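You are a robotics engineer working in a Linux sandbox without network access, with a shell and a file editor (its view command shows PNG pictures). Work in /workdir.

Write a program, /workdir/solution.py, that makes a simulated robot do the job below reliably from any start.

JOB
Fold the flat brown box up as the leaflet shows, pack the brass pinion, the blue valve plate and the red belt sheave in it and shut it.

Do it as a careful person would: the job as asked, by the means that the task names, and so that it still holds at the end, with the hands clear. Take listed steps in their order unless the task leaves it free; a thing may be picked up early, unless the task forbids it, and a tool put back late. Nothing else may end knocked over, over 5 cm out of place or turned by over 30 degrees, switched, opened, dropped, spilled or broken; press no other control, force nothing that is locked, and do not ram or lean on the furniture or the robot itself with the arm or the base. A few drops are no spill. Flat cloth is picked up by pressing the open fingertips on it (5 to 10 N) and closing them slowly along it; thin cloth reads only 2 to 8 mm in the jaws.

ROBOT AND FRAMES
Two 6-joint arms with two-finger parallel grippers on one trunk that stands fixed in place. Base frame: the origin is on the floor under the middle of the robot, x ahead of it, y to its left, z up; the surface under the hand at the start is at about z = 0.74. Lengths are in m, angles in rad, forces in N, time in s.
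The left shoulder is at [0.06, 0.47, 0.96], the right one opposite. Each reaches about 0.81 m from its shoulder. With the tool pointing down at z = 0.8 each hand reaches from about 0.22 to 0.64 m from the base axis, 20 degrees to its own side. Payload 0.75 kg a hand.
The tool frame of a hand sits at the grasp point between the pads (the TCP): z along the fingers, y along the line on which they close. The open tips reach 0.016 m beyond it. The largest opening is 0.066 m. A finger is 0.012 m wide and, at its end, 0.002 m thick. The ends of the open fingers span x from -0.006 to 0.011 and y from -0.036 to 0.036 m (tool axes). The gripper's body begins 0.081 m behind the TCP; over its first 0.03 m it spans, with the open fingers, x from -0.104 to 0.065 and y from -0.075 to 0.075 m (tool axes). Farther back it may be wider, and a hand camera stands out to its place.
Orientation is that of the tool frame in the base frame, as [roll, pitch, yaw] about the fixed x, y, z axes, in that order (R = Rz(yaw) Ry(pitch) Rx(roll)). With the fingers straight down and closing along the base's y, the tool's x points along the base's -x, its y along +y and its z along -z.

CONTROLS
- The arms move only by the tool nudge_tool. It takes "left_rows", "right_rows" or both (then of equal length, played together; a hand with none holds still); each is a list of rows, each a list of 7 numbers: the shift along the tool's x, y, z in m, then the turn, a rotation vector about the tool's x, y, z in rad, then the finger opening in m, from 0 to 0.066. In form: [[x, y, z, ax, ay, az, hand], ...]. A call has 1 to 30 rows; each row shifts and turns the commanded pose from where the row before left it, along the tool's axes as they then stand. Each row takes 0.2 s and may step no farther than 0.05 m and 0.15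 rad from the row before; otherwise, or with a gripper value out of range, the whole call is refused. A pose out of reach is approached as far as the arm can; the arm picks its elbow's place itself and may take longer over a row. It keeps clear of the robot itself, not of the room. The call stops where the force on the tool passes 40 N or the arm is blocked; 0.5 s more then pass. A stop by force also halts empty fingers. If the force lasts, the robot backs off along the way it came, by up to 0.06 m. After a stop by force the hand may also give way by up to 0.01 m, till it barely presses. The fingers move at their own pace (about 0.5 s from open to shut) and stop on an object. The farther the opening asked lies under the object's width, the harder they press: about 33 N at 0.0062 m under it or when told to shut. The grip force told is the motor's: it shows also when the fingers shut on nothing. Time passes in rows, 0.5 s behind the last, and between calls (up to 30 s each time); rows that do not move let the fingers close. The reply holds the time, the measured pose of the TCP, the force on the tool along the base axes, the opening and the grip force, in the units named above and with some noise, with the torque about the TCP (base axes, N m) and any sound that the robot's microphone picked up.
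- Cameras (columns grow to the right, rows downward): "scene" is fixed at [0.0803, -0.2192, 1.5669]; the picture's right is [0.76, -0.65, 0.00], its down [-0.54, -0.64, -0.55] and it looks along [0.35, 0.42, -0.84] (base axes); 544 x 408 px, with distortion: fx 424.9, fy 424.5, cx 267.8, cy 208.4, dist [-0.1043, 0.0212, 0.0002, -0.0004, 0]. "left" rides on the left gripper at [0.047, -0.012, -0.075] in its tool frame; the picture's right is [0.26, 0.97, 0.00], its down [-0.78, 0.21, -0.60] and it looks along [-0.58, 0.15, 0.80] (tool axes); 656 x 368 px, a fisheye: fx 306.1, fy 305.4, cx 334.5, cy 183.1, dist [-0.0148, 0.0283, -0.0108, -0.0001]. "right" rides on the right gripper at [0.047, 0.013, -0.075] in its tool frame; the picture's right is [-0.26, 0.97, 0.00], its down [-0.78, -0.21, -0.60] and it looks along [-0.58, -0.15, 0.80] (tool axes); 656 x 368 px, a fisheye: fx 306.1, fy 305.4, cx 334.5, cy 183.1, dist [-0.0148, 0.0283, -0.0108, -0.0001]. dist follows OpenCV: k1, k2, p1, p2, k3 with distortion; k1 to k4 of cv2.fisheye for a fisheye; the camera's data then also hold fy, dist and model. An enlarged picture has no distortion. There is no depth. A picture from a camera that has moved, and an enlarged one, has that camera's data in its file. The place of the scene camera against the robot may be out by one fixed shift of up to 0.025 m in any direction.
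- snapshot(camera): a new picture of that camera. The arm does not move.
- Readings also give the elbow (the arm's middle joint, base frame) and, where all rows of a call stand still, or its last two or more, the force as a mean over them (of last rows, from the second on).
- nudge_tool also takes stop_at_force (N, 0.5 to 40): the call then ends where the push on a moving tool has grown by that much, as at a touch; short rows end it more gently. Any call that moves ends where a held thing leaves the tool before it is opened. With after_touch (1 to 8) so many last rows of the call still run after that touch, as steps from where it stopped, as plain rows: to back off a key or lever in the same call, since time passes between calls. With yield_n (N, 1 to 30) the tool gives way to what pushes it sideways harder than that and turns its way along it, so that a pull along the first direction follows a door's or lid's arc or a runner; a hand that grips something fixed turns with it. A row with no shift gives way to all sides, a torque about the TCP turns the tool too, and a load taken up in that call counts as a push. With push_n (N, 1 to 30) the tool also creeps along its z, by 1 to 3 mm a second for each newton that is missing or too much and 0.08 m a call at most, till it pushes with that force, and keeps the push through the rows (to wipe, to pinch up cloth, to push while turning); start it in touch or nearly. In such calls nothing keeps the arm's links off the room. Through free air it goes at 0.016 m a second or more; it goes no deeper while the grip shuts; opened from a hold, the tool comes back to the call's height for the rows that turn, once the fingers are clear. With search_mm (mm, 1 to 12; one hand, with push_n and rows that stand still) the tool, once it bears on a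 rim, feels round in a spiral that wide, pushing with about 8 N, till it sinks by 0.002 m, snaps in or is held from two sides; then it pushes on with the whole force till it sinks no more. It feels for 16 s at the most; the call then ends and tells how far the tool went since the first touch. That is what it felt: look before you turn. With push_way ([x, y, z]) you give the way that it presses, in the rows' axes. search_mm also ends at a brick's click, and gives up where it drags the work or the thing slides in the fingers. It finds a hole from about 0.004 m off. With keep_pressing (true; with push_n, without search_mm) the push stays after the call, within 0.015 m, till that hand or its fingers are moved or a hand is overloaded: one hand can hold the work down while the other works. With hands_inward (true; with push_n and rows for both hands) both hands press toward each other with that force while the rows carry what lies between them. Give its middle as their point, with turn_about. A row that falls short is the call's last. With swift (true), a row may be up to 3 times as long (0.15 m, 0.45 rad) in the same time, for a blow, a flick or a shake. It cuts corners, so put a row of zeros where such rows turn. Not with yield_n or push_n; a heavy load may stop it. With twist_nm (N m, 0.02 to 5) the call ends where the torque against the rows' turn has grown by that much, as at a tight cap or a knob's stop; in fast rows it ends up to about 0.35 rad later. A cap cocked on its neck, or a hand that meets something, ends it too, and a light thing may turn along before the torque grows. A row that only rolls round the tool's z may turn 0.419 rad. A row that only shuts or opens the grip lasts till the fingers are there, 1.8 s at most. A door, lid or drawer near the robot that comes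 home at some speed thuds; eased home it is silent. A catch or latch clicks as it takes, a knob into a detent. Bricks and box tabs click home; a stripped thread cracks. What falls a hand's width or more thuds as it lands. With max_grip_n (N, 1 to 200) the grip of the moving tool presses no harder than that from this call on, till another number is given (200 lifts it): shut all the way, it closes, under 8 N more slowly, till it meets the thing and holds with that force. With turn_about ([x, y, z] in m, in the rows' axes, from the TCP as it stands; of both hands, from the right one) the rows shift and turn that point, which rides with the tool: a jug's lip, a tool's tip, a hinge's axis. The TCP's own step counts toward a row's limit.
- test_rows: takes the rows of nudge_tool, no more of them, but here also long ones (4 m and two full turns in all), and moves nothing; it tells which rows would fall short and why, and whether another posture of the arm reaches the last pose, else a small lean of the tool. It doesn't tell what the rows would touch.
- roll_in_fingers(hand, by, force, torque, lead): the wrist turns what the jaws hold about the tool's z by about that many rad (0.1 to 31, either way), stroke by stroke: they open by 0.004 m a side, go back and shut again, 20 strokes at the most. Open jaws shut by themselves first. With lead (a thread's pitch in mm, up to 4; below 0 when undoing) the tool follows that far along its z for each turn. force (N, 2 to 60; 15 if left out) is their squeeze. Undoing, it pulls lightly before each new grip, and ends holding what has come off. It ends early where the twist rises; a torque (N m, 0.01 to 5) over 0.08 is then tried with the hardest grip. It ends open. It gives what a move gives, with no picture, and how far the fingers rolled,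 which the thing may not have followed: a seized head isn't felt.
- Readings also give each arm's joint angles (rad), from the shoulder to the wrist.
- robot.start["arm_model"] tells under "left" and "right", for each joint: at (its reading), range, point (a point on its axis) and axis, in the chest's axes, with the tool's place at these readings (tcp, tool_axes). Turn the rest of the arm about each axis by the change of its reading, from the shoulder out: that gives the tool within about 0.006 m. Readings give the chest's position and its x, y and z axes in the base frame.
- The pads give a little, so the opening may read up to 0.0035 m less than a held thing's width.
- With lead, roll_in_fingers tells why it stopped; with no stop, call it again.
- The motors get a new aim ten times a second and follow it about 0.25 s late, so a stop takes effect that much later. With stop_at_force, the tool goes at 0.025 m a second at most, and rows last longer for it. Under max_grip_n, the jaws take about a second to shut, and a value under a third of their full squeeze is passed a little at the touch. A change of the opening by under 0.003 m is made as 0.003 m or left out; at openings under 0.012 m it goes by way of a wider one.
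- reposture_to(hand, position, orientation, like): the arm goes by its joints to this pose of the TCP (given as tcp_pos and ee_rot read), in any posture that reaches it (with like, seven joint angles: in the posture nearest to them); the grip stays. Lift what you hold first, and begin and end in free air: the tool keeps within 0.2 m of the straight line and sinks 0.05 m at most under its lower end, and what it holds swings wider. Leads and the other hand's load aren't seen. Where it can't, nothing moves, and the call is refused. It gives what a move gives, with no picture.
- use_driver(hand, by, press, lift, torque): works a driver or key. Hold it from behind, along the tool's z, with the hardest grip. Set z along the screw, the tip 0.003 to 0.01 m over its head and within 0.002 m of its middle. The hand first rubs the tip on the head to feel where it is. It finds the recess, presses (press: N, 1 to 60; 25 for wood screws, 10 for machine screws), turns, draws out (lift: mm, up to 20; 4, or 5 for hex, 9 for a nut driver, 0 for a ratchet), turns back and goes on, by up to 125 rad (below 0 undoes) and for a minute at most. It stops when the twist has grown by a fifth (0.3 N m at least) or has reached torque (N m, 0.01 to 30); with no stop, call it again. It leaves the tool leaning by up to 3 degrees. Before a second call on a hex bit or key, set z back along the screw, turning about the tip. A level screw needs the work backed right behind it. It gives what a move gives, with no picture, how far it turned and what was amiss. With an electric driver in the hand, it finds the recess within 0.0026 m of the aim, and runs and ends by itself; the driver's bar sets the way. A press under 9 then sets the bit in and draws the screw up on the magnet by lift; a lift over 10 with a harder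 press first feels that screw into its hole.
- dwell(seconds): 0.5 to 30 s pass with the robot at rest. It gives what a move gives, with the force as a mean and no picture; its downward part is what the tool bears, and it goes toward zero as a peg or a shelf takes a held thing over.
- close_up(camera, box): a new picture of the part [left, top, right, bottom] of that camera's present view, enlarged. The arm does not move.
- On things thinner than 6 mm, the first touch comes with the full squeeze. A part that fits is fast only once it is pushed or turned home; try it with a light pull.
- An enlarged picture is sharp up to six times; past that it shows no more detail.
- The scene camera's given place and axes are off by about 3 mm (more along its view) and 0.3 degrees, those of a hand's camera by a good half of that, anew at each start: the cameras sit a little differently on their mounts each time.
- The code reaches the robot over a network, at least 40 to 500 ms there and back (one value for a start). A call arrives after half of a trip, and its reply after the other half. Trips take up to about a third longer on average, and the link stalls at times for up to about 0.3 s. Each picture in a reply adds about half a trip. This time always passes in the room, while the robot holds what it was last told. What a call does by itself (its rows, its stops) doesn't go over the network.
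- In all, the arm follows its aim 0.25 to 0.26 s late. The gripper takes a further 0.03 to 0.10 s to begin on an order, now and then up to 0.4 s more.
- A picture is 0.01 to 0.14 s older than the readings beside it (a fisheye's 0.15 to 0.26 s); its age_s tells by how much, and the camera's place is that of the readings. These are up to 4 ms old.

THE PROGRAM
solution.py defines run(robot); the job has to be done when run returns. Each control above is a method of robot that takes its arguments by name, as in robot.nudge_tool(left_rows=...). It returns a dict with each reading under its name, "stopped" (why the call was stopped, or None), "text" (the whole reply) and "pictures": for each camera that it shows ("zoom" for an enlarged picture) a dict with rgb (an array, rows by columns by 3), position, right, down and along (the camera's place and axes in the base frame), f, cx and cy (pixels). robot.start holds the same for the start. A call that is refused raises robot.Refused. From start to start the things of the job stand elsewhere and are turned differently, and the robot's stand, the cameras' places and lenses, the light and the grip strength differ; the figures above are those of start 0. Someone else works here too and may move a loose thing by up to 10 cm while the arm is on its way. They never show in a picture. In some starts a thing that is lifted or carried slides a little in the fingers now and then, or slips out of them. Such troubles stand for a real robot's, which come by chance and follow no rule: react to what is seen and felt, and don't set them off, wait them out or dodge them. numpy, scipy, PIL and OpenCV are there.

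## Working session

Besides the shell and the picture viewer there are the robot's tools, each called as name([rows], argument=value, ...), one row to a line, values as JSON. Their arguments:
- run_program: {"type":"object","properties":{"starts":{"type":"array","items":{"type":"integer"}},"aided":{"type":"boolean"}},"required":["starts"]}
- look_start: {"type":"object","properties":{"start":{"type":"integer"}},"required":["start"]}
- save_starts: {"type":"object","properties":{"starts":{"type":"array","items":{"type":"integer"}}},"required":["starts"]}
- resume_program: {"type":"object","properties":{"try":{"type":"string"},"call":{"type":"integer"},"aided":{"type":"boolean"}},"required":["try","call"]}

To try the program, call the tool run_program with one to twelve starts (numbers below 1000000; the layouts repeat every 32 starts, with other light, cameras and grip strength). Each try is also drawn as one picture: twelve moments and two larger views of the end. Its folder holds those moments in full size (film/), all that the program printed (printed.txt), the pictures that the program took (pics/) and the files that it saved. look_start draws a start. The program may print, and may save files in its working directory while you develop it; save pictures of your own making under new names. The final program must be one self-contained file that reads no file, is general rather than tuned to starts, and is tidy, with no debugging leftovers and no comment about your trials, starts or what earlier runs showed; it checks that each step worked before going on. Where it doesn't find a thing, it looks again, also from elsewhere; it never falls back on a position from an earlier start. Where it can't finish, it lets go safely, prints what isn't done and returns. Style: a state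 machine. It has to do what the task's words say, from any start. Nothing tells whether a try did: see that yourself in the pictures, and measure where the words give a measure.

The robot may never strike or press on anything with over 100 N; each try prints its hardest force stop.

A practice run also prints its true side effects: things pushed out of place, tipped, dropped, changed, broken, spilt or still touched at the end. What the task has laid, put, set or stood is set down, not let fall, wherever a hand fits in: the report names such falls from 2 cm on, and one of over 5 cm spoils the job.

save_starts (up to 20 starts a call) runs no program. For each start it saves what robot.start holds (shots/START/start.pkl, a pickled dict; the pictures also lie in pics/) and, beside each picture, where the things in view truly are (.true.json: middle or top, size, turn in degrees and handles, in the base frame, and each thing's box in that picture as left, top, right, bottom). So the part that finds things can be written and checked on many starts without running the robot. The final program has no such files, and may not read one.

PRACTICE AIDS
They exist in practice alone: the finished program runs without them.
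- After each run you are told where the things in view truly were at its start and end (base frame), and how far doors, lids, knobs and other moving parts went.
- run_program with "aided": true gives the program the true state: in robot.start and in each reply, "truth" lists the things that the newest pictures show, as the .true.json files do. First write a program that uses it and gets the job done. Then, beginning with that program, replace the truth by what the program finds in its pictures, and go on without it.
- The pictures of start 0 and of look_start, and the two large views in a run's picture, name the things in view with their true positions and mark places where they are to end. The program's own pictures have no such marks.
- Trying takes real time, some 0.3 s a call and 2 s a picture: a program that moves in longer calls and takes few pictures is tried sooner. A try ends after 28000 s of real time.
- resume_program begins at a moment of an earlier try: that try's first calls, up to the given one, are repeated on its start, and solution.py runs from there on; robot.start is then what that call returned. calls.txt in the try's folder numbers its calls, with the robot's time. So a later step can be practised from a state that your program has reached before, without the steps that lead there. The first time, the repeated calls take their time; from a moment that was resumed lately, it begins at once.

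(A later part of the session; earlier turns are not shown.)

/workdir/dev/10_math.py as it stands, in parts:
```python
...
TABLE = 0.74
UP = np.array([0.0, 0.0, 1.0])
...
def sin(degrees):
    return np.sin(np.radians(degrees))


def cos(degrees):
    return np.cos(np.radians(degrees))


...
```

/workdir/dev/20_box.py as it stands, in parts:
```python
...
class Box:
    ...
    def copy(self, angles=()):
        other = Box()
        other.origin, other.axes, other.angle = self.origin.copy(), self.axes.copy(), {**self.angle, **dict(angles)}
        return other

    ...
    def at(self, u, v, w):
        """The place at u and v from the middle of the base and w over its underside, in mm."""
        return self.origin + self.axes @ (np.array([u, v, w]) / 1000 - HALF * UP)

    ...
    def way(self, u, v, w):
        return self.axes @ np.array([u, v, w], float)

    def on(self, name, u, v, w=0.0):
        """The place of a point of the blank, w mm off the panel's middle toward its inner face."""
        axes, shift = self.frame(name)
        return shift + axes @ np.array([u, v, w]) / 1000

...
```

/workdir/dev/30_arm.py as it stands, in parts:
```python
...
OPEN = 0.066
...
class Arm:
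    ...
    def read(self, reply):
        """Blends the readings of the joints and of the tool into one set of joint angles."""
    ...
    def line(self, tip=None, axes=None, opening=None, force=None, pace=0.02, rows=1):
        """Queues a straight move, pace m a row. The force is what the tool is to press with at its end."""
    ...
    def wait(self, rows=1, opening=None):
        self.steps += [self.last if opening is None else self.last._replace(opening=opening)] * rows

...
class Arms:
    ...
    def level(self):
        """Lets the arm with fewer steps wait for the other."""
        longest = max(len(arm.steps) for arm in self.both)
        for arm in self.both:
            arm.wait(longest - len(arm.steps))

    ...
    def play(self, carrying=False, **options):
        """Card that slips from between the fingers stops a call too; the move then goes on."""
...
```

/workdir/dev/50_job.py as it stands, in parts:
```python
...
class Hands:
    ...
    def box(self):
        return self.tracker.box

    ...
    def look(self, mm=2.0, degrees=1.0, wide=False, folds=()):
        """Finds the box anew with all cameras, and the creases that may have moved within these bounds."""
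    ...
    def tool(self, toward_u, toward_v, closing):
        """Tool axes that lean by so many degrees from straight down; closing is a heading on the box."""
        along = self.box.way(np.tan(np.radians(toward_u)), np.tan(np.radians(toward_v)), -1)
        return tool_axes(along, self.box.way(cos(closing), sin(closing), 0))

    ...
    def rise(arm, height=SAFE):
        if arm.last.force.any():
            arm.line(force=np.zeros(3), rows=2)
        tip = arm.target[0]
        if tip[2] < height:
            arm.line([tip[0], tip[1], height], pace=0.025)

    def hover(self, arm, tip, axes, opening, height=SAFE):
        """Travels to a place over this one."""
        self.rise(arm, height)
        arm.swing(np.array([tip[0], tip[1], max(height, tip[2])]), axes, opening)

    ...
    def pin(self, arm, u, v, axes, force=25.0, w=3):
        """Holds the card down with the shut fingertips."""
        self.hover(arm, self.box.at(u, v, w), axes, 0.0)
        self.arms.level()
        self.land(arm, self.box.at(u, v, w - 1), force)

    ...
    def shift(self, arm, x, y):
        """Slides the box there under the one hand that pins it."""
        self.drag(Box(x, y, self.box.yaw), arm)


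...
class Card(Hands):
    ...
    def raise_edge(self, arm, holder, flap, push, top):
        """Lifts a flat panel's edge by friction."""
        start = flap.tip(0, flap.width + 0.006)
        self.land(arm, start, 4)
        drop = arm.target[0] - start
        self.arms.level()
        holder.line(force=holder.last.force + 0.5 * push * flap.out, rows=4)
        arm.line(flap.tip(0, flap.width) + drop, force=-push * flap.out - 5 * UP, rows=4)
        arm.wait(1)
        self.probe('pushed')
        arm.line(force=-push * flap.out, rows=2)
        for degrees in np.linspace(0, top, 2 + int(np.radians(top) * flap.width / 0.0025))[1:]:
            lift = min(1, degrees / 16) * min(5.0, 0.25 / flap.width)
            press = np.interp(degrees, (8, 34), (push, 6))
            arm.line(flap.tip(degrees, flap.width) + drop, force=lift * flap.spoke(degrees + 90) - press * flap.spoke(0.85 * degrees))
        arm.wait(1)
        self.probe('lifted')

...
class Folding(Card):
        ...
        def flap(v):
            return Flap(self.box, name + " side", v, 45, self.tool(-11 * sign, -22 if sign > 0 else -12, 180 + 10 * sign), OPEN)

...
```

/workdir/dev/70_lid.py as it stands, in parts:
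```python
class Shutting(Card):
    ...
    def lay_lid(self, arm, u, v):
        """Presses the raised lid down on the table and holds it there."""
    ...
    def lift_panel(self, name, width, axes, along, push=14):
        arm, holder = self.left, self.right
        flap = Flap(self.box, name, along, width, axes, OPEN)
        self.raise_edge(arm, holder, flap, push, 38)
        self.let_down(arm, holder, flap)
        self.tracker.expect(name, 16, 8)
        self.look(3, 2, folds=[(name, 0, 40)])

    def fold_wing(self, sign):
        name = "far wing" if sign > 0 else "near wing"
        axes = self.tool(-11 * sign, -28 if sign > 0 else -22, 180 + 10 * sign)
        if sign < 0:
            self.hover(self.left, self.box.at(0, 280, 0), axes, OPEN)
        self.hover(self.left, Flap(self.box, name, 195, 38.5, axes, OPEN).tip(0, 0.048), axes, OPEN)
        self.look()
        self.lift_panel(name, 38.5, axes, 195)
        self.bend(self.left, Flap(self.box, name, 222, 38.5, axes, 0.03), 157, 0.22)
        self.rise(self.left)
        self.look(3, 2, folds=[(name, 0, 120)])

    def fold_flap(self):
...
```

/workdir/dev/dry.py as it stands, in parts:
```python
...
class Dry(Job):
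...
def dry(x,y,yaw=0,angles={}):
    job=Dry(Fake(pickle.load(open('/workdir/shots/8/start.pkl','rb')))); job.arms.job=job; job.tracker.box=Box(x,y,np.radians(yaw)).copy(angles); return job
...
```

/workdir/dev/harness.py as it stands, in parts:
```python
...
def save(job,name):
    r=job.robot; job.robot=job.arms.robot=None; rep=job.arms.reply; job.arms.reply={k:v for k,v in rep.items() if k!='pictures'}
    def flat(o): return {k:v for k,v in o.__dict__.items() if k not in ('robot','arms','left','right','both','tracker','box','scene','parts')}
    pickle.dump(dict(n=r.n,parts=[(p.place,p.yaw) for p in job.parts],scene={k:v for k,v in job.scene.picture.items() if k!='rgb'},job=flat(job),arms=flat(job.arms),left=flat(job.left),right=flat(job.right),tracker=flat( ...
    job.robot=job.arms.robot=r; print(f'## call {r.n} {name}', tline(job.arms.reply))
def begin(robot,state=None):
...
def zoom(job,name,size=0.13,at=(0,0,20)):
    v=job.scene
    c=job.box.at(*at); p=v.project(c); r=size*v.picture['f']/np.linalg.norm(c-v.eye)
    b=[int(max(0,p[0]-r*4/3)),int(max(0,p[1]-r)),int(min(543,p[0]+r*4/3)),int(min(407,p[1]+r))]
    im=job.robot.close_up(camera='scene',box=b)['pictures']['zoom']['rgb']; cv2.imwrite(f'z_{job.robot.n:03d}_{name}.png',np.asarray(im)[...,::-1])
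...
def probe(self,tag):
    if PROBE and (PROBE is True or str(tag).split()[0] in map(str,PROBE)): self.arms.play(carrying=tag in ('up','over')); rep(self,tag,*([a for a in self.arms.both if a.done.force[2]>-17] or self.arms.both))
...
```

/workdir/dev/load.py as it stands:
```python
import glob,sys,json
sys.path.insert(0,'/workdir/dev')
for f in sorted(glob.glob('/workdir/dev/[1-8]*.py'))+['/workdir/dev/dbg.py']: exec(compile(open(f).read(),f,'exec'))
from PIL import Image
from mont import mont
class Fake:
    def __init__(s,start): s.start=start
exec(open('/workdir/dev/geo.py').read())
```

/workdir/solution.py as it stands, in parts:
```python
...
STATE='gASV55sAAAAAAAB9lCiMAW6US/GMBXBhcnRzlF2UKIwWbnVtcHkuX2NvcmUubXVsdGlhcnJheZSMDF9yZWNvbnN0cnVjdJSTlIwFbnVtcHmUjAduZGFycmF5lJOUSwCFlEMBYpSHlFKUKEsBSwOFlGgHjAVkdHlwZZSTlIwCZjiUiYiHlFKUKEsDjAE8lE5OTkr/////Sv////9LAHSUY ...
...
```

View /tmp/m.png

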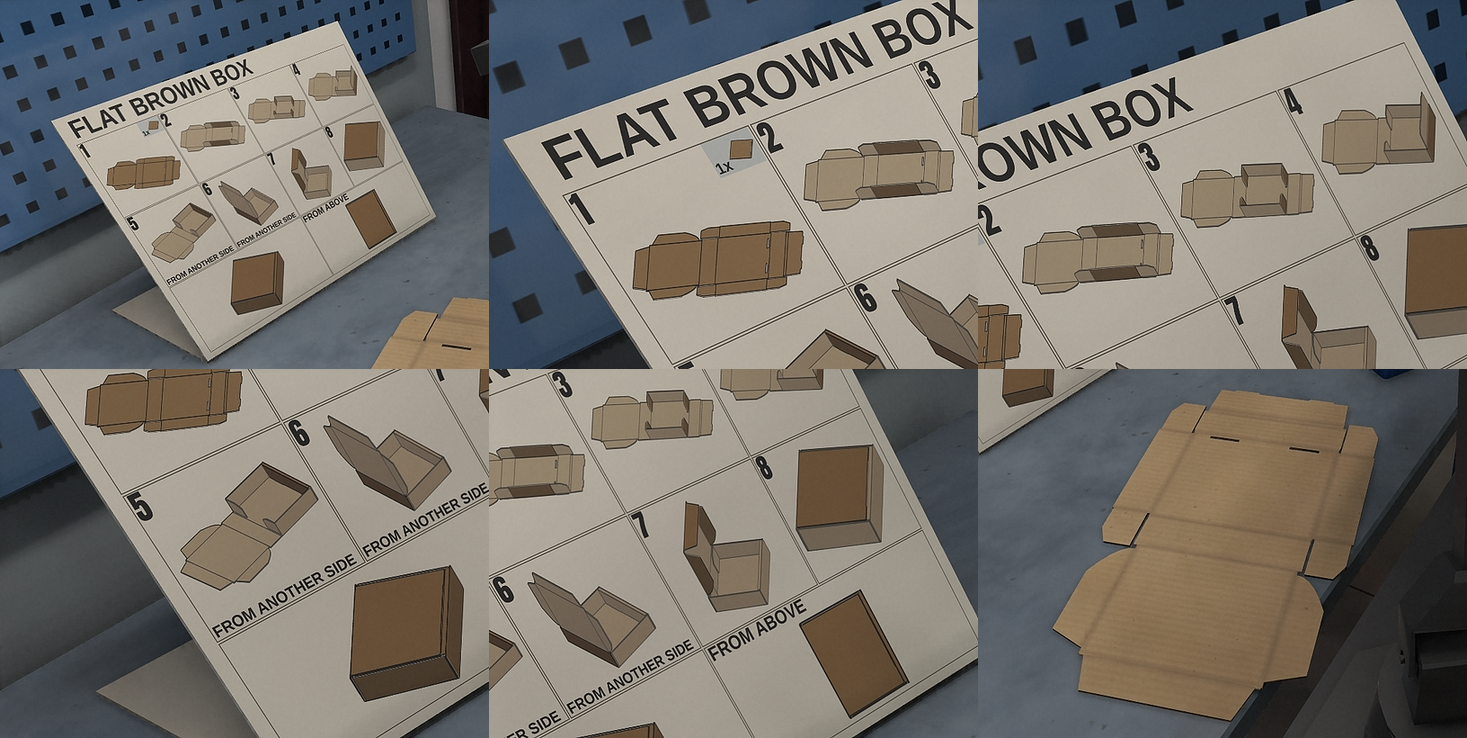

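```bash
cd /workdir; for r in 062 063; do echo == $r; grep -v '^  File\|^    \|^Traceback' runs/${r}_start8/printed.txt | cut -c1-170; done; sed -n '/^def run/,$p' runs/063_start8/solution.py | cut -c1-200; grep -n -A16 'def raise_edge' runs/062_start8/solution.py | cut -c1-200
```

```text
== 062
look 245 [354, 76, 66] t=469 d[1 1] dy0.4 @[0.383, -0.129]0 fFE=0/85 nFE=0/81 BW=5/4 L=5/5
look 251 [262, 149, 96] t=482 d[2 0] dy0.8 @[0.395, -0.127]-2 fFE=90/85 nFE=90/81 nBE=86/89 L=0/1
lifted t=490 fS=90 nS=89 fBE=84 nBE=86 FW=90 WT=79 IW=100 fW=43 FL=1 @=[0.395, -0.127]-1 | l [ 82.3 192.4  34.7] e[-3.   0.3  0.9] F[22 -2  2] g66.0/1 
look 256 [262, 123, 92] t=492 d[2 1] dy0.2 @[0.395, -0.127]-1 fW=18/17
60 t=498 fW=64 | l [ 87.1 218.   26.7] e[-5.4 -2.7 -3.9] F[16 -6 -4] g30.5/2 
peak t=507 fW=152 | l [ 25.7 217.1   8.2] e[-19.2  -3.7 -14.2] F[ 5  0 10] g28.8/0 
look 263 [234, 98, 88] t=510 d[2 1] dy0.2 @[0.395, -0.127]-1 fW=66/67
look 267 [295, 125, 90] t=515 d[2 0] dy0.1 @[0.395, -0.127]-1 fW=66/68
lifted t=523 fFE=90 fW=66 nW=48 @=[0.395, -0.128]-2 | l [-46.6 201.6  49.9] e[38.7  9.5 16.5] F[-2  2  0] g65.5/0 
look 272 [301, 114, 73] t=524 d[2 1] dy0.4 @[0.395, -0.128]-2 BW=-0/-1 L=0/2 nW=39/39
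60 t=529 nW=69 | l [-85.3 221.5  30.7] e[8.6 0.6 1.6] F[-4 -2 -7] g30.0/1 
peak t=538 nW=166 | l [-41.1 227.4  15.5] e[ 3.8  6.5 -6.4] F[-6  3  5] g29.7/1 
look 279 [263, 127, 78] t=541 d[2 1] dy0.4 @[0.395, -0.128]-2 nW=97/99
## call 279 wings t=541 [0.395, -0.128, 0.741] y-2.0 t0 fS=90 nS=89 fBE=84 nBE=86 WT=79 IW=100 fW=66 nW=97 FL=1
look 283 [274, 149, 69] t=546 d[1 1] dy0.3 @[0.395, -0.128]-2 BW=4/2 L=5/7 nW=97/98
look 287 [333, 139, 56] t=554 d[1 1] dy0.3 @[0.395, -0.128]-2
lifted t=562 nW=97 FL=47 @=[0.394, -0.128]-2 | l [ -5.5 224.9  52.1] e[-15.1 -39.2  17.9] F[-2  2  0] g65.5/0 
look 292 [353, 128, 55] t=564 d[2 2] dy0.2 @[0.394, -0.128]-2 WT=79/74 FL=40/40
60 t=569 FL=67 | l [ 35.4 264.7  29.7] e[ -4.6 -10.5   1.4] F[-2  2 -7] g24.5/2 
peak t=578 FL=172 | l [ 33.8 224.8  11.7] e[-6.3 -0.9 -0.6] F[ 1  3 25] g22.7/0 | r [-23.8 177.9   4.1] e[ 1.5  0.3 -0.5] F[ 1  4 21] g0.0/16 
look 299 [321, 197, 55] t=581 d[2 1] dy0.3 @[0.394, -0.128]-2 WT=79/73 IW=100/101 FL=102/93
## call 300 seven t=581 [0.394, -0.128, 0.742] y-2.0 t0 fS=90 nS=89 fFE=90 fBE=84 nBE=86 WT=79 IW=100 fW=66 nW=97 FL=102
== 063
look 245 [345, 77, 64] t=469 d[1 1] dy0.4 @[0.383, -0.129]0 nFE=0/81 BW=4/4 L=5/5
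look 251 [255, 149, 94] t=482 d[3 1] dy-0.0 @[0.4, -0.128]-2 nFE=90/81 nBE=86/89 L=0/1
lifted t=490 fS=90 nS=89 fBE=84 nBE=86 FW=90 WT=79 IW=100 fW=2 FL=1 @=[0.401, -0.127]-2 | l [ 59.1 174.6  26.2] e[-26.1 -17.   -7.5] F[ 5 -3 -4] g65.5/0 
look 256 [292, 135, 93] t=492 d[1 1] dy0.3 @[0.401, -0.127]-2 fW=2/1
60 t=498 fW=53 @=[0.403, -0.126]-1 | l [ 94.5 223.8  34.2] e[ 3.   3.3 -3. ] F[16 -7 -6] g30.5/2 
100 t=500 fW=107 | l [ 64.7 221.3  32.9] e[-1.   0.7  0.2] F[13 -4  0] g30.2/2 
short -8.0 t=503 fW=171 | l [ 42.3 222.3  12.6] e[-4.4  1.7 -6.8] F[ 3 -1  5] g29.7/0 
peak t=507 fW=172 | l [ 42.  222.6  12.3] e[-4.8  2.  -7.1] F[ 4 -2  4] g29.7/0 
look 264 [209, 141, 81] t=510 d[2 1] dy0.3 @[0.403, -0.126]-1 fW=100/100
look 268 [295, 124, 84] t=515 d[2 1] dy0.3 @[0.403, -0.126]-1
lifted t=524 fFE=90 fW=100 nW=2 @=[0.402, -0.126]-1 | l [-60.2 196.6  41.2] e[25.   4.5  7.9] F[-1 -2 -4] g65.5/0 
look 273 [322, 111, 83] t=525 d[2 1] dy-0.0 @[0.402, -0.126]-1 nW=2/0
60 t=531 @=[0.402, -0.126]-2 | l [-83.3 218.3  42.4] e[ 8.7 -2.4  6. ] F[-1  0 -5] g29.5/0 
100 t=534  | l [-51.7 224.2  37.1] e[14.1  3.5  4.6] F[-5  4  2] g29.5/0 
short -5.0 t=536  | l [-43.  225.3  15. ] e[ 3.7  4.5 -3.9] F[-5  4  3] g29.5/0 
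peak t=540  | l [-43.  225.3  15. ] e[ 3.7  4.5 -3.9] F[-4  3  4] g29.5/0 
look 281 [312, 90, 81] t=543 d[2 1] dy0.6 @[0.402, -0.126]-2
## call 281 wings t=543 [0.402, -0.126, 0.741] y-2.0 t0 fS=90 nS=89 fBE=84 nBE=86 FW=90 WT=79 IW=100 fW=100 nW=2 FL=1
look 285 [229, 140, 77] t=549 d[2 0] dy0.4 @[0.402, -0.126]-2 BW=4/3 L=5/5 nW=2/1
look 289 [280, 143, 88] t=557 d[1 1] dy0.5 @[0.402, -0.126]-2 L=0/1
lifted t=564 FL=41 | l [ 10.1 262.8  34.9] e[ 0.6 -1.4  0.7] F[-2 10 -3] g66.0/1 
look 294 [301, 126, 88] t=566 d[2 2] dy0.5 @[0.402, -0.127]-2 FL=17/15
60 t=572 FL=53 @=[0.402, -0.127]-2 | l [ 36.4 270.9  24.2] e[-3.5 -4.6 -3.9] F[  1   2 -10] g24.8/2 
100 t=574 FL=120 | l [ 35.2 239.9  33.3] e[-4.8 -9.5  0.9] F[-6  9  4] g24.5/1 
short -0.2 t=577 FL=172 | l [ 33.2 226.5  11.9] e[-6.8 -2.1  0. ] F[-11   8  18] g23.0/0 
peak t=581  | l [ 33.2 226.5  11.9] e[-6.8 -2.1 -0. ] F[-11   8  19] g23.0/0 
look 302 [261, 199, 89] t=584 d[1 2] dy0.4 @[0.402, -0.127]-2 WT=79/73 IW=100/101 FL=101/93(5)
## call 302 seven t=584 [0.402, -0.127, 0.742] y-2.0 t0 fS=90 nS=89 fFE=90 fBE=84 nBE=86 WT=79 IW=100 fW=100 nW=2 FL=101
<run_path>.OutOfReach: the right arm meets a joint limit at [0.375 0.136 0.745]
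def run(robot):
    j=begin(robot,STATE)
    j.rise(j.right); j.look(3,2,folds=[('back wall',0,40),('lid',-10,30)])
    j.lay_lid(j.right,0,140); j.shift(j.right,0.42,-0.13)
    j.fold_wing(1); j.fold_wing(-1); save(j,'wings')
    j.hover(j.left,j.box.at(0,330,0),j.tool(8,-18,100),OPEN); j.rise(j.right); j.look(3,2,folds=[('back wall',0,40),('lid',-10,30)])
    j.lay_lid(j.right,-25,178)
    j.fold_flap(); save(j,'seven')
    j.shift(j.right,0.39,0.0); j.hover(j.left,j.box.at(0,330,0),j.tool(8,-18,100),OPEN); j.rise(j.right); j.look(8,3,folds=[('back wall',0,40),('lid',-10,30)]); save(j,'free')
912:    def raise_edge(self, arm, holder, flap, push, top):
913-        """Lifts a flat panel's edge by friction."""
914-        start = flap.tip(0, flap.width + 0.006)
915-        self.land(arm, start, 4)
916-        drop = arm.target[0] - start
917-        self.arms.level()
918-        holder.line(force=holder.last.force + 0.5 * push * flap.out, rows=4)
919-        arm.line(flap.tip(0, flap.width) + drop, force=-push * flap.out - 5 * UP, rows=4)
920-        arm.wait(1)
921-        self.probe('pushed')
922-        arm.line(force=-push * flap.out, rows=2)
923-        for degrees in np.linspace(0, top, 2 + int(np.radians(top) * flap.width / 0.0025))[1:]:
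924-            lift = min(1, degrees / 16) * 0.25 / flap.width
925-            arm.line(flap.tip(degrees, flap.width) + drop, force=lift * flap.spoke(degrees + 90) - push * flap.spoke(0.85 * degrees))
926-        arm.wait(1)
927-        self.probe('lifted')
928-
```

```bash
cd /workdir; python3 - <<'E'
import re
p='dev/50_job.py'; s=open(p).read()
s=s.replace("""            lift = min(1, degrees / 16) * min(5.0, 0.25 / flap.width)
            press = np.interp(degrees, (8, 34), (push, 6))
""","""            lift = min(1, degrees / 16) * 0.25 / flap.width
            press = push * np.interp(degrees, (26, 38), (1, 0.8))
""")
open(p,'w').write(s)
p='dev/70_lid.py'; s=open(p).read()
s=s.replace("self.raise_edge(arm, holder, flap, push, 38)","self.raise_edge(arm, holder, flap, push, 35)")
s=s.replace("axes, 0.03), 157, 0.22)","axes, 0.03), 152, 0.17)")
open(p,'w').write(s)
E
dev/mk runs/061_start8/state_235_shifted.pkl <<'E'
PROBE=['lifted','peak','short']; SCAN=False
def run(robot):
    j=begin(robot,STATE)
    j.rise(j.right); j.look(3,2,folds=[('back wall',0,40),('lid',-10,30)])
    j.lay_lid(j.right,0,140); j.shift(j.right,0.42,-0.13)
    j.fold_wing(1); j.fold_wing(-1); save(j,'wings')
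    j.hover(j.left,j.box.at(0,330,0),j.tool(8,-18,100),OPEN); j.rise(j.right); j.look(3,2,folds=[('back wall',0,40),('lid',-10,30)])
    j.lay_lid(j.right,-25,178)
    j.fold_flap(); save(j,'seven')
    j.hover(j.left,j.box.at(0,330,0),j.tool(8,-18,100),OPEN,TABLE+0.12); j.rise(j.right,TABLE+0.1); j.pin(j.right,0,-73,j.tool(0,20,0),20,48); j.shift(j.right,0.39,-0.01)
    j.look(8,3,folds=[('back wall',0,40),('lid',-10,30)]); save(j,'free'); zoom(j,'free',0.17,(0,90,20))
E
ls runs/061_start8/*.pkl; head -3 runs/063_start8/calls.txt; grep -n "^ *2[34][0-9]" runs/063_start8/calls.txt | cut -c1-80 | head -20
```

```text
runs/061_start8/state_235_shifted.pkl
runs/061_start8/state_241_laid.pkl
1 2.9 s nudge_tool
2 3.2 s close_up
3 3.8 s snapshot
230:230 449.1 s close_up
231:231 453.6 s nudge_tool
232:232 455.7 s nudge_tool
233:233 456.0 s close_up
234:234 456.6 s snapshot
235:235 457.1 s snapshot
236:236 462.6 s nudge_tool
237:237 464.4 s nudge_tool
238:238 464.8 s close_up
239:239 465.3 s snapshot
240:240 465.9 s snapshot
241:241 466.7 s close_up
242:242 469.1 s nudge_tool
243:243 469.4 s close_up
244:244 470.0 s snapshot
245:245 470.5 s snapshot
246:246 478.0 s nudge_tool
247:247 479.4 s nudge_tool
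248:248 481.9 s nudge_tool
249:249 482.2 s close_up
```

resume_program(try="061_start8", call=235, aided=true)

```text
start 8: the program crashed; ended at 459 s after 3 calls; force stops 0; side effects: none; picture: runs/064_start8/film.png
truly, at the start (base frame, m): flat brown box middle [0.468, 0.15, 0.741], turned 29.0 degrees; brass pinion middle [0.416, -0.27, 0.749], turned 176.0 degrees; flat brown box inside top [0.467, 0.151, 0.743], turned 29.0 degrees; blue valve plate middle [0.653, -0.144, 0.749], turned 161.0 degrees; red belt sheave middle [0.4, -0.167, 0.749], turned -12.0 degrees; flat brown box left front ear middle [0.418, 0.005, 0.741], turned to -0.0 degrees (shut 90.0, open 0.0); flat brown box left side middle [0.368, 0.094, 0.741], turned to 0.0 degrees (shut 90.0, open 0.0); flat brown box left back ear middle [0.32, 0.18, 0.741], turned to 0.0 degrees (shut 90.0, open 0.0); flat brown box back wall middle [0.419, 0.236, 0.741], turned to -0.0 degrees (shut 90.0, open 0.0); flat brown box inner wall middle [0.542, 0.018, 0.741], turned to 0.0 degrees (shut 90.0, open 0.0); flat brown box left lid wing middle [0.281, 0.27, 0.741], turned to 0.0 degrees (shut 90.0, open 0.0); flat brown box wall top middle [0.529, 0.041, 0.741], turned to -0.0 degrees (shut 90.0, open 0.0); flat brown box front wall middle [0.517, 0.063, 0.741], turned to -0.0 degrees (shut 90.0, open 0.0); flat brown box lid middle [0.373, 0.318, 0.741], turned to 0.0 degrees (shut 90.0, open 0.0); flat brown box right side middle [0.567, 0.206, 0.741], turned to 0.0 degrees (shut 90.0, open 0.0); flat brown box right back ear middle [0.519, 0.292, 0.741], turned to 0.0 degrees (shut 90.0, open 0.0)
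truly, at the end (base frame, m): flat brown box middle [0.383, -0.129, 0.741], turned 0.0 degrees; brass pinion middle [0.35, -0.158, 0.752], turned -126.0 degrees; flat brown box inside top [0.383, -0.127, 0.743], turned 0.0 degrees; blue valve plate middle [0.418, -0.138, 0.752], turned -90.0 degrees; red belt sheave middle [0.356, -0.101, 0.752], turned 37.0 degrees; flat brown box wall top middle [0.383, -0.202, 0.787], turned to 78.9 degrees (shut 90.0, open 0.0); flat brown box inner wall middle [0.383, -0.199, 0.766], turned to 100.0 degrees (shut 90.0, open 0.0); flat brown box front wall middle [0.383, -0.206, 0.764], turned to 89.5 degrees (shut 90.0, open 0.0); flat brown box right front ear middle [0.446, -0.202, 0.764], turned to 89.6 degrees (shut 90.0, open 0.0); flat brown box left front ear middle [0.32, -0.203, 0.764], turned to 89.6 degrees (shut 90.0, open 0.0); flat brown box lid flap middle [0.382, 0.091, 0.887], turned to 1.2 degrees (shut 90.0, open 0.0); flat brown box right side middle [0.474, -0.128, 0.764], turned to 90.4 degrees (shut 90.0, open 0.0); flat brown box left side middle [0.291, -0.129, 0.764], turned to 89.1 degrees (shut 90.0, open 0.0); flat brown box right back ear middle [0.448, -0.053, 0.764], turned to 85.3 degrees (shut 90.0, open 0.0); flat brown box left back ear middle [0.316, -0.055, 0.764], turned to 86.6 degrees (shut 90.0, open 0.0); flat brown box back wall middle [0.382, -0.033, 0.753], turned to 30.5 degrees (shut 90.0, open 0.0)
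truly, parts that move: flat brown box left front ear turns from 90 (shut) to 0 (open) degrees: -0 at the start, -0 to 89.6 on the way, 89.6 at the end; flat brown box left side turns from 90 (shut) to 0 (open) degrees: 0 at the start, 0 to 89.1 on the way, 89.1 at the end; flat brown box left back ear turns from 90 (shut) to 0 (open) degrees: 0 at the start, 0 to 86.6 on the way, 86.6 at the end; flat brown box back wall turns from 90 (shut) to 0 (open) degrees: -0 at the start, -0 to 30.5 on the way, 30.5 at the end; flat brown box inner wall turns from 90 (shut) to 0 (open) degrees: 0 at the start, 0 to 100 on the way, 100 at the end; flat brown box left lid wing turns from 90 (shut) to 0 (open) degrees: 0 at the start, 0 to 0 on the way, 0 at the end; flat brown box wall top turns from 90 (shut) to 0 (open) degrees: -0 at the start, -0 to 78.9 on the way, 78.9 at the end; flat brown box front wall turns from 90 (shut) to 0 (open) degrees: -0 at the start, -0 to 89.5 on the way, 89.5 at the end
Traceback (most recent call last):
  File "solution.py", line 1481, in run
    j.rise(j.right); j.look(3,2,folds=[('back wall',0,40),('lid',-10,30)])
                     ~~~~~~^^^^^^^^^^^^^^^^^^^^^^^^^^^^^^^^^^^^^^^^^^^^^^^
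  File "solution.py", line 1424, in look
    print(f'look {self.robot.n}',n,err(self)); del self.last_truth; return n
                                   ~~~^^^^^^
  File "solution.py", line 1405, in err
    s=f"t={r['clock']:.0f} "
           ~^^^^^^^^^
KeyError: 'clock'
```

```bash
cd /workdir; sed -i "s/s=f\"t={r\['clock'\]:.0f} \"/s=f\"t={r.get('clock',0):.0f} \"/" dev/harness.py; sed -n '/^PROBE=\[/,$p' solution.py > /tmp/exp.py; cat /tmp/exp.py | dev/mk runs/061_start8/state_235_shifted.pkl; grep -n "r.get('clock',0)" solution.py | cut -c1-80
```

```text
1405:    s=f"t={r.get('clock',0):.0f} "
```

resume_program(try="061_start8", call=235, aided=true)

```text
start 8: the program ran to its end; ended at 581 s after 62 calls; force stops 0; side effects: sb box roll is still touched; picture: runs/065_start8/film.png
truly, at the start (base frame, m): flat brown box middle [0.468, 0.15, 0.741], turned 29.0 degrees; brass pinion middle [0.416, -0.27, 0.749], turned 176.0 degrees; flat brown box inside top [0.467, 0.151, 0.743], turned 29.0 degrees; blue valve plate middle [0.653, -0.144, 0.749], turned 161.0 degrees; red belt sheave middle [0.4, -0.167, 0.749], turned -12.0 degrees; flat brown box left front ear middle [0.418, 0.005, 0.741], turned to -0.0 degrees (shut 90.0, open 0.0); flat brown box left side middle [0.368, 0.094, 0.741], turned to 0.0 degrees (shut 90.0, open 0.0); flat brown box left back ear middle [0.32, 0.18, 0.741], turned to 0.0 degrees (shut 90.0, open 0.0); flat brown box back wall middle [0.419, 0.236, 0.741], turned to -0.0 degrees (shut 90.0, open 0.0); flat brown box inner wall middle [0.542, 0.018, 0.741], turned to 0.0 degrees (shut 90.0, open 0.0); flat brown box left lid wing middle [0.281, 0.27, 0.741], turned to 0.0 degrees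 (shut 90.0, open 0.0); flat brown box wall top middle [0.529, 0.041, 0.741], turned to -0.0 degrees (shut 90.0, open 0.0); flat brown box front wall middle [0.517, 0.063, 0.741], turned to -0.0 degrees (shut 90.0, open 0.0); flat brown box lid middle [0.373, 0.318, 0.741], turned to 0.0 degrees (shut 90.0, open 0.0); flat brown box right side middle [0.567, 0.206, 0.741], turned to 0.0 degrees (shut 90.0, open 0.0); flat brown box right back ear middle [0.519, 0.292, 0.741], turned to 0.0 degrees (shut 90.0, open 0.0)
truly, at the end (base frame, m): flat brown box middle [0.391, -0.014, 0.741], turned -4.0 degrees; brass pinion middle [0.356, -0.04, 0.752], turned -130.0 degrees; flat brown box inside top [0.391, -0.012, 0.743], turned -4.0 degrees; blue valve plate middle [0.426, -0.025, 0.752], turned -94.0 degrees; red belt sheave middle [0.366, 0.016, 0.752], turned 33.0 degrees; flat brown box wall top middle [0.386, -0.087, 0.787], turned to 78.9 degrees (shut 90.0, open 0.0); flat brown box front wall middle [0.386, -0.09, 0.764], turned to 89.5 degrees (shut 90.0, open 0.0); flat brown box inner wall middle [0.387, -0.083, 0.766], turned to 100.0 degrees (shut 90.0, open 0.0); flat brown box left front ear middle [0.323, -0.083, 0.764], turned to 89.6 degrees (shut 90.0, open 0.0); flat brown box right front ear middle [0.449, -0.091, 0.764], turned to 89.6 degrees (shut 90.0, open 0.0); flat brown box lid flap middle [0.408, 0.242, 0.785], turned to 101.2 degrees (shut 90.0, open 0.0); flat brown box lid middle [0.403, 0.178, 0.757], turned to 5.0 degrees (shut 90.0, open 0.0); flat brown box left side middle [0.299, -0.008, 0.764], turned to 89.1 degrees (shut 90.0, open 0.0); flat brown box right lid wing middle [0.488, 0.173, 0.774], turned to 96.3 degrees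 (shut 90.0, open 0.0); flat brown box right side middle [0.482, -0.019, 0.764], turned to 90.4 degrees (shut 90.0, open 0.0); flat brown box left lid wing middle [0.316, 0.184, 0.774], turned to 88.3 degrees (shut 90.0, open 0.0)
truly, parts that move: flat brown box left front ear turns from 90 (shut) to 0 (open) degrees: -0 at the start, -0 to 90.5 on the way, 89.6 at the end; flat brown box left side turns from 90 (shut) to 0 (open) degrees: 0 at the start, 0 to 89.1 on the way, 89.1 at the end; flat brown box left back ear turns from 90 (shut) to 0 (open) degrees: 0 at the start, 0 to 86.6 on the way, 86.5 at the end; flat brown box back wall turns from 90 (shut) to 0 (open) degrees: -0 at the start, -0.1 to 30.5 on the way, 4.3 at the end; flat brown box inner wall turns from 90 (shut) to 0 (open) degrees: 0 at the start, 0 to 100 on the way, 100 at the end; flat brown box left lid wing turns from 90 (shut) to 0 (open) degrees: 0 at the start, 0 to 150.9 on the way, 88.3 at the end; flat brown box wall top turns from 90 (shut) to 0 (open) degrees: -0 at the start, -0 to 78.9 on the way, 78.9 at the end; flat brown box front wall turns from 90 (shut) to 0 (open) degrees: -0 at the start, -0 to 89.5 on the way, 89.5 at the end
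look 238 [375, 0, 114] t=0 d[3 1] dy0.6 @[0.383, -0.129]0 nBE=87/89 WT=79/75 BW=30/30 L=0/19
look 244 [252, 151, 96] t=470 d[2 0] dy0.2 @[0.4, -0.125]-2 fBE=84/85 nBE=86/89 L=0/1
lifted t=478 fS=90 nS=89 fBE=84 nBE=86 FW=90 WT=79 IW=100 fW=37 FL=1 @=[0.4, -0.126]-2 | l [ 84.5 191.6  31.6] e[-1.9 -0.1 -0.5] F[22 -5 -1] g66.0/1 
look 249 [288, 129, 93] t=480 d[2 1] dy0.6 @[0.4, -0.126]-2 fW=14/13
short -6.1 t=490 fW=164 | l [ 44.1 221.8  16.5] e[-3.8  1.2 -4.9] F[2 1 4] g30.0/1 
peak t=494  | l [ 44.  221.8  16.2] e[-3.9  1.2 -5.3] F[2 0 4] g30.0/0 
look 256 [194, 151, 89] t=497 d[3 1] dy0.6 @[0.4, -0.126]-2 fW=96/96
look 260 [287, 124, 90] t=502 d[3 1] dy0.6 @[0.4, -0.126]-2 fW=96/97
lifted t=510 fFE=90 fW=96 nW=42 @=[0.399, -0.128]-3 | l [-78.3 194.9  34.4] e[8.1 2.8 2.8] F[-13   4  -1] g66.0/1 
look 265 [298, 111, 83] t=511 d[2 1] dy-0.3 @[0.399, -0.128]-3 WT=79/74 nW=17/19
short 0.9 t=522 nW=150 | l [-50.  217.9  20.9] e[-2.2 -3.3 -0.1] F[-7  1  6] g29.7/1 
peak t=526 nW=151 | l [-50.  217.9  20.8] e[-2.1 -3.2 -0.2] F[-7  1  6] g29.7/0 
look 272 [349, 78, 80] t=528 d[2 1] dy-0.3 @[0.399, -0.128]-3 nW=88/87
## call 272 wings t=528 [0.399, -0.128, 0.741] y-3.0 t0 fS=90 nS=89 fBE=84 nBE=86 WT=79 IW=100 fW=96 nW=88 FL=1
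look 276 [232, 152, 61] t=534 d[2 1] dy-0.4 @[0.399, -0.128]-3 BW=4/2 L=5/7
look 280 [281, 140, 70] t=542 d[1 1] dy-0.3 @[0.399, -0.128]-3
lifted t=550 nW=88 FL=74 @=[0.398, -0.128]-4 | l [  1.1 242.6  38.5] e[ -8.5 -22.7   5.8] F[ 1  5 -6] g66.0/0 
look 285 [324, 128, 68] t=551 d[2 1] dy0.6 @[0.398, -0.128]-4 FL=36/36
short -0.3 t=560 FL=172 | l [ 31.9 225.2  12. ] e[-8.1 -3.5  0.2] F[-11   7  22] g23.2/0 
peak t=564 @=[0.398, -0.129]-4 | l [ 31.9 225.2  11.9] e[-8.1 -3.5  0.1] F[-9  8 21] g23.2/0 
look 291 [315, 182, 70] t=567 d[2 1] dy0.6 @[0.398, -0.129]-4 WT=79/73 IW=100/101 FL=101/94(5)
## call 291 seven t=567 [0.398, -0.129, 0.741] y-4.0 t0 fS=90 nS=89 fFE=90 fBE=84 nBE=86 WT=79 IW=100 fW=96 nW=88 FL=101
look 296 [474, 254, 59] t=578 d[2 1] dy0.5 @[0.391, -0.014]-4 WT=79/72 BW=4/5 L=5/4 FL=101/93
## call 296 free t=578 [0.391, -0.014, 0.741] y-4.0 t0 fS=90 nS=89 nFE=90 fBE=84 nBE=86 WT=79 IW=100 L=5 fW=96 nW=88 FL=101
```

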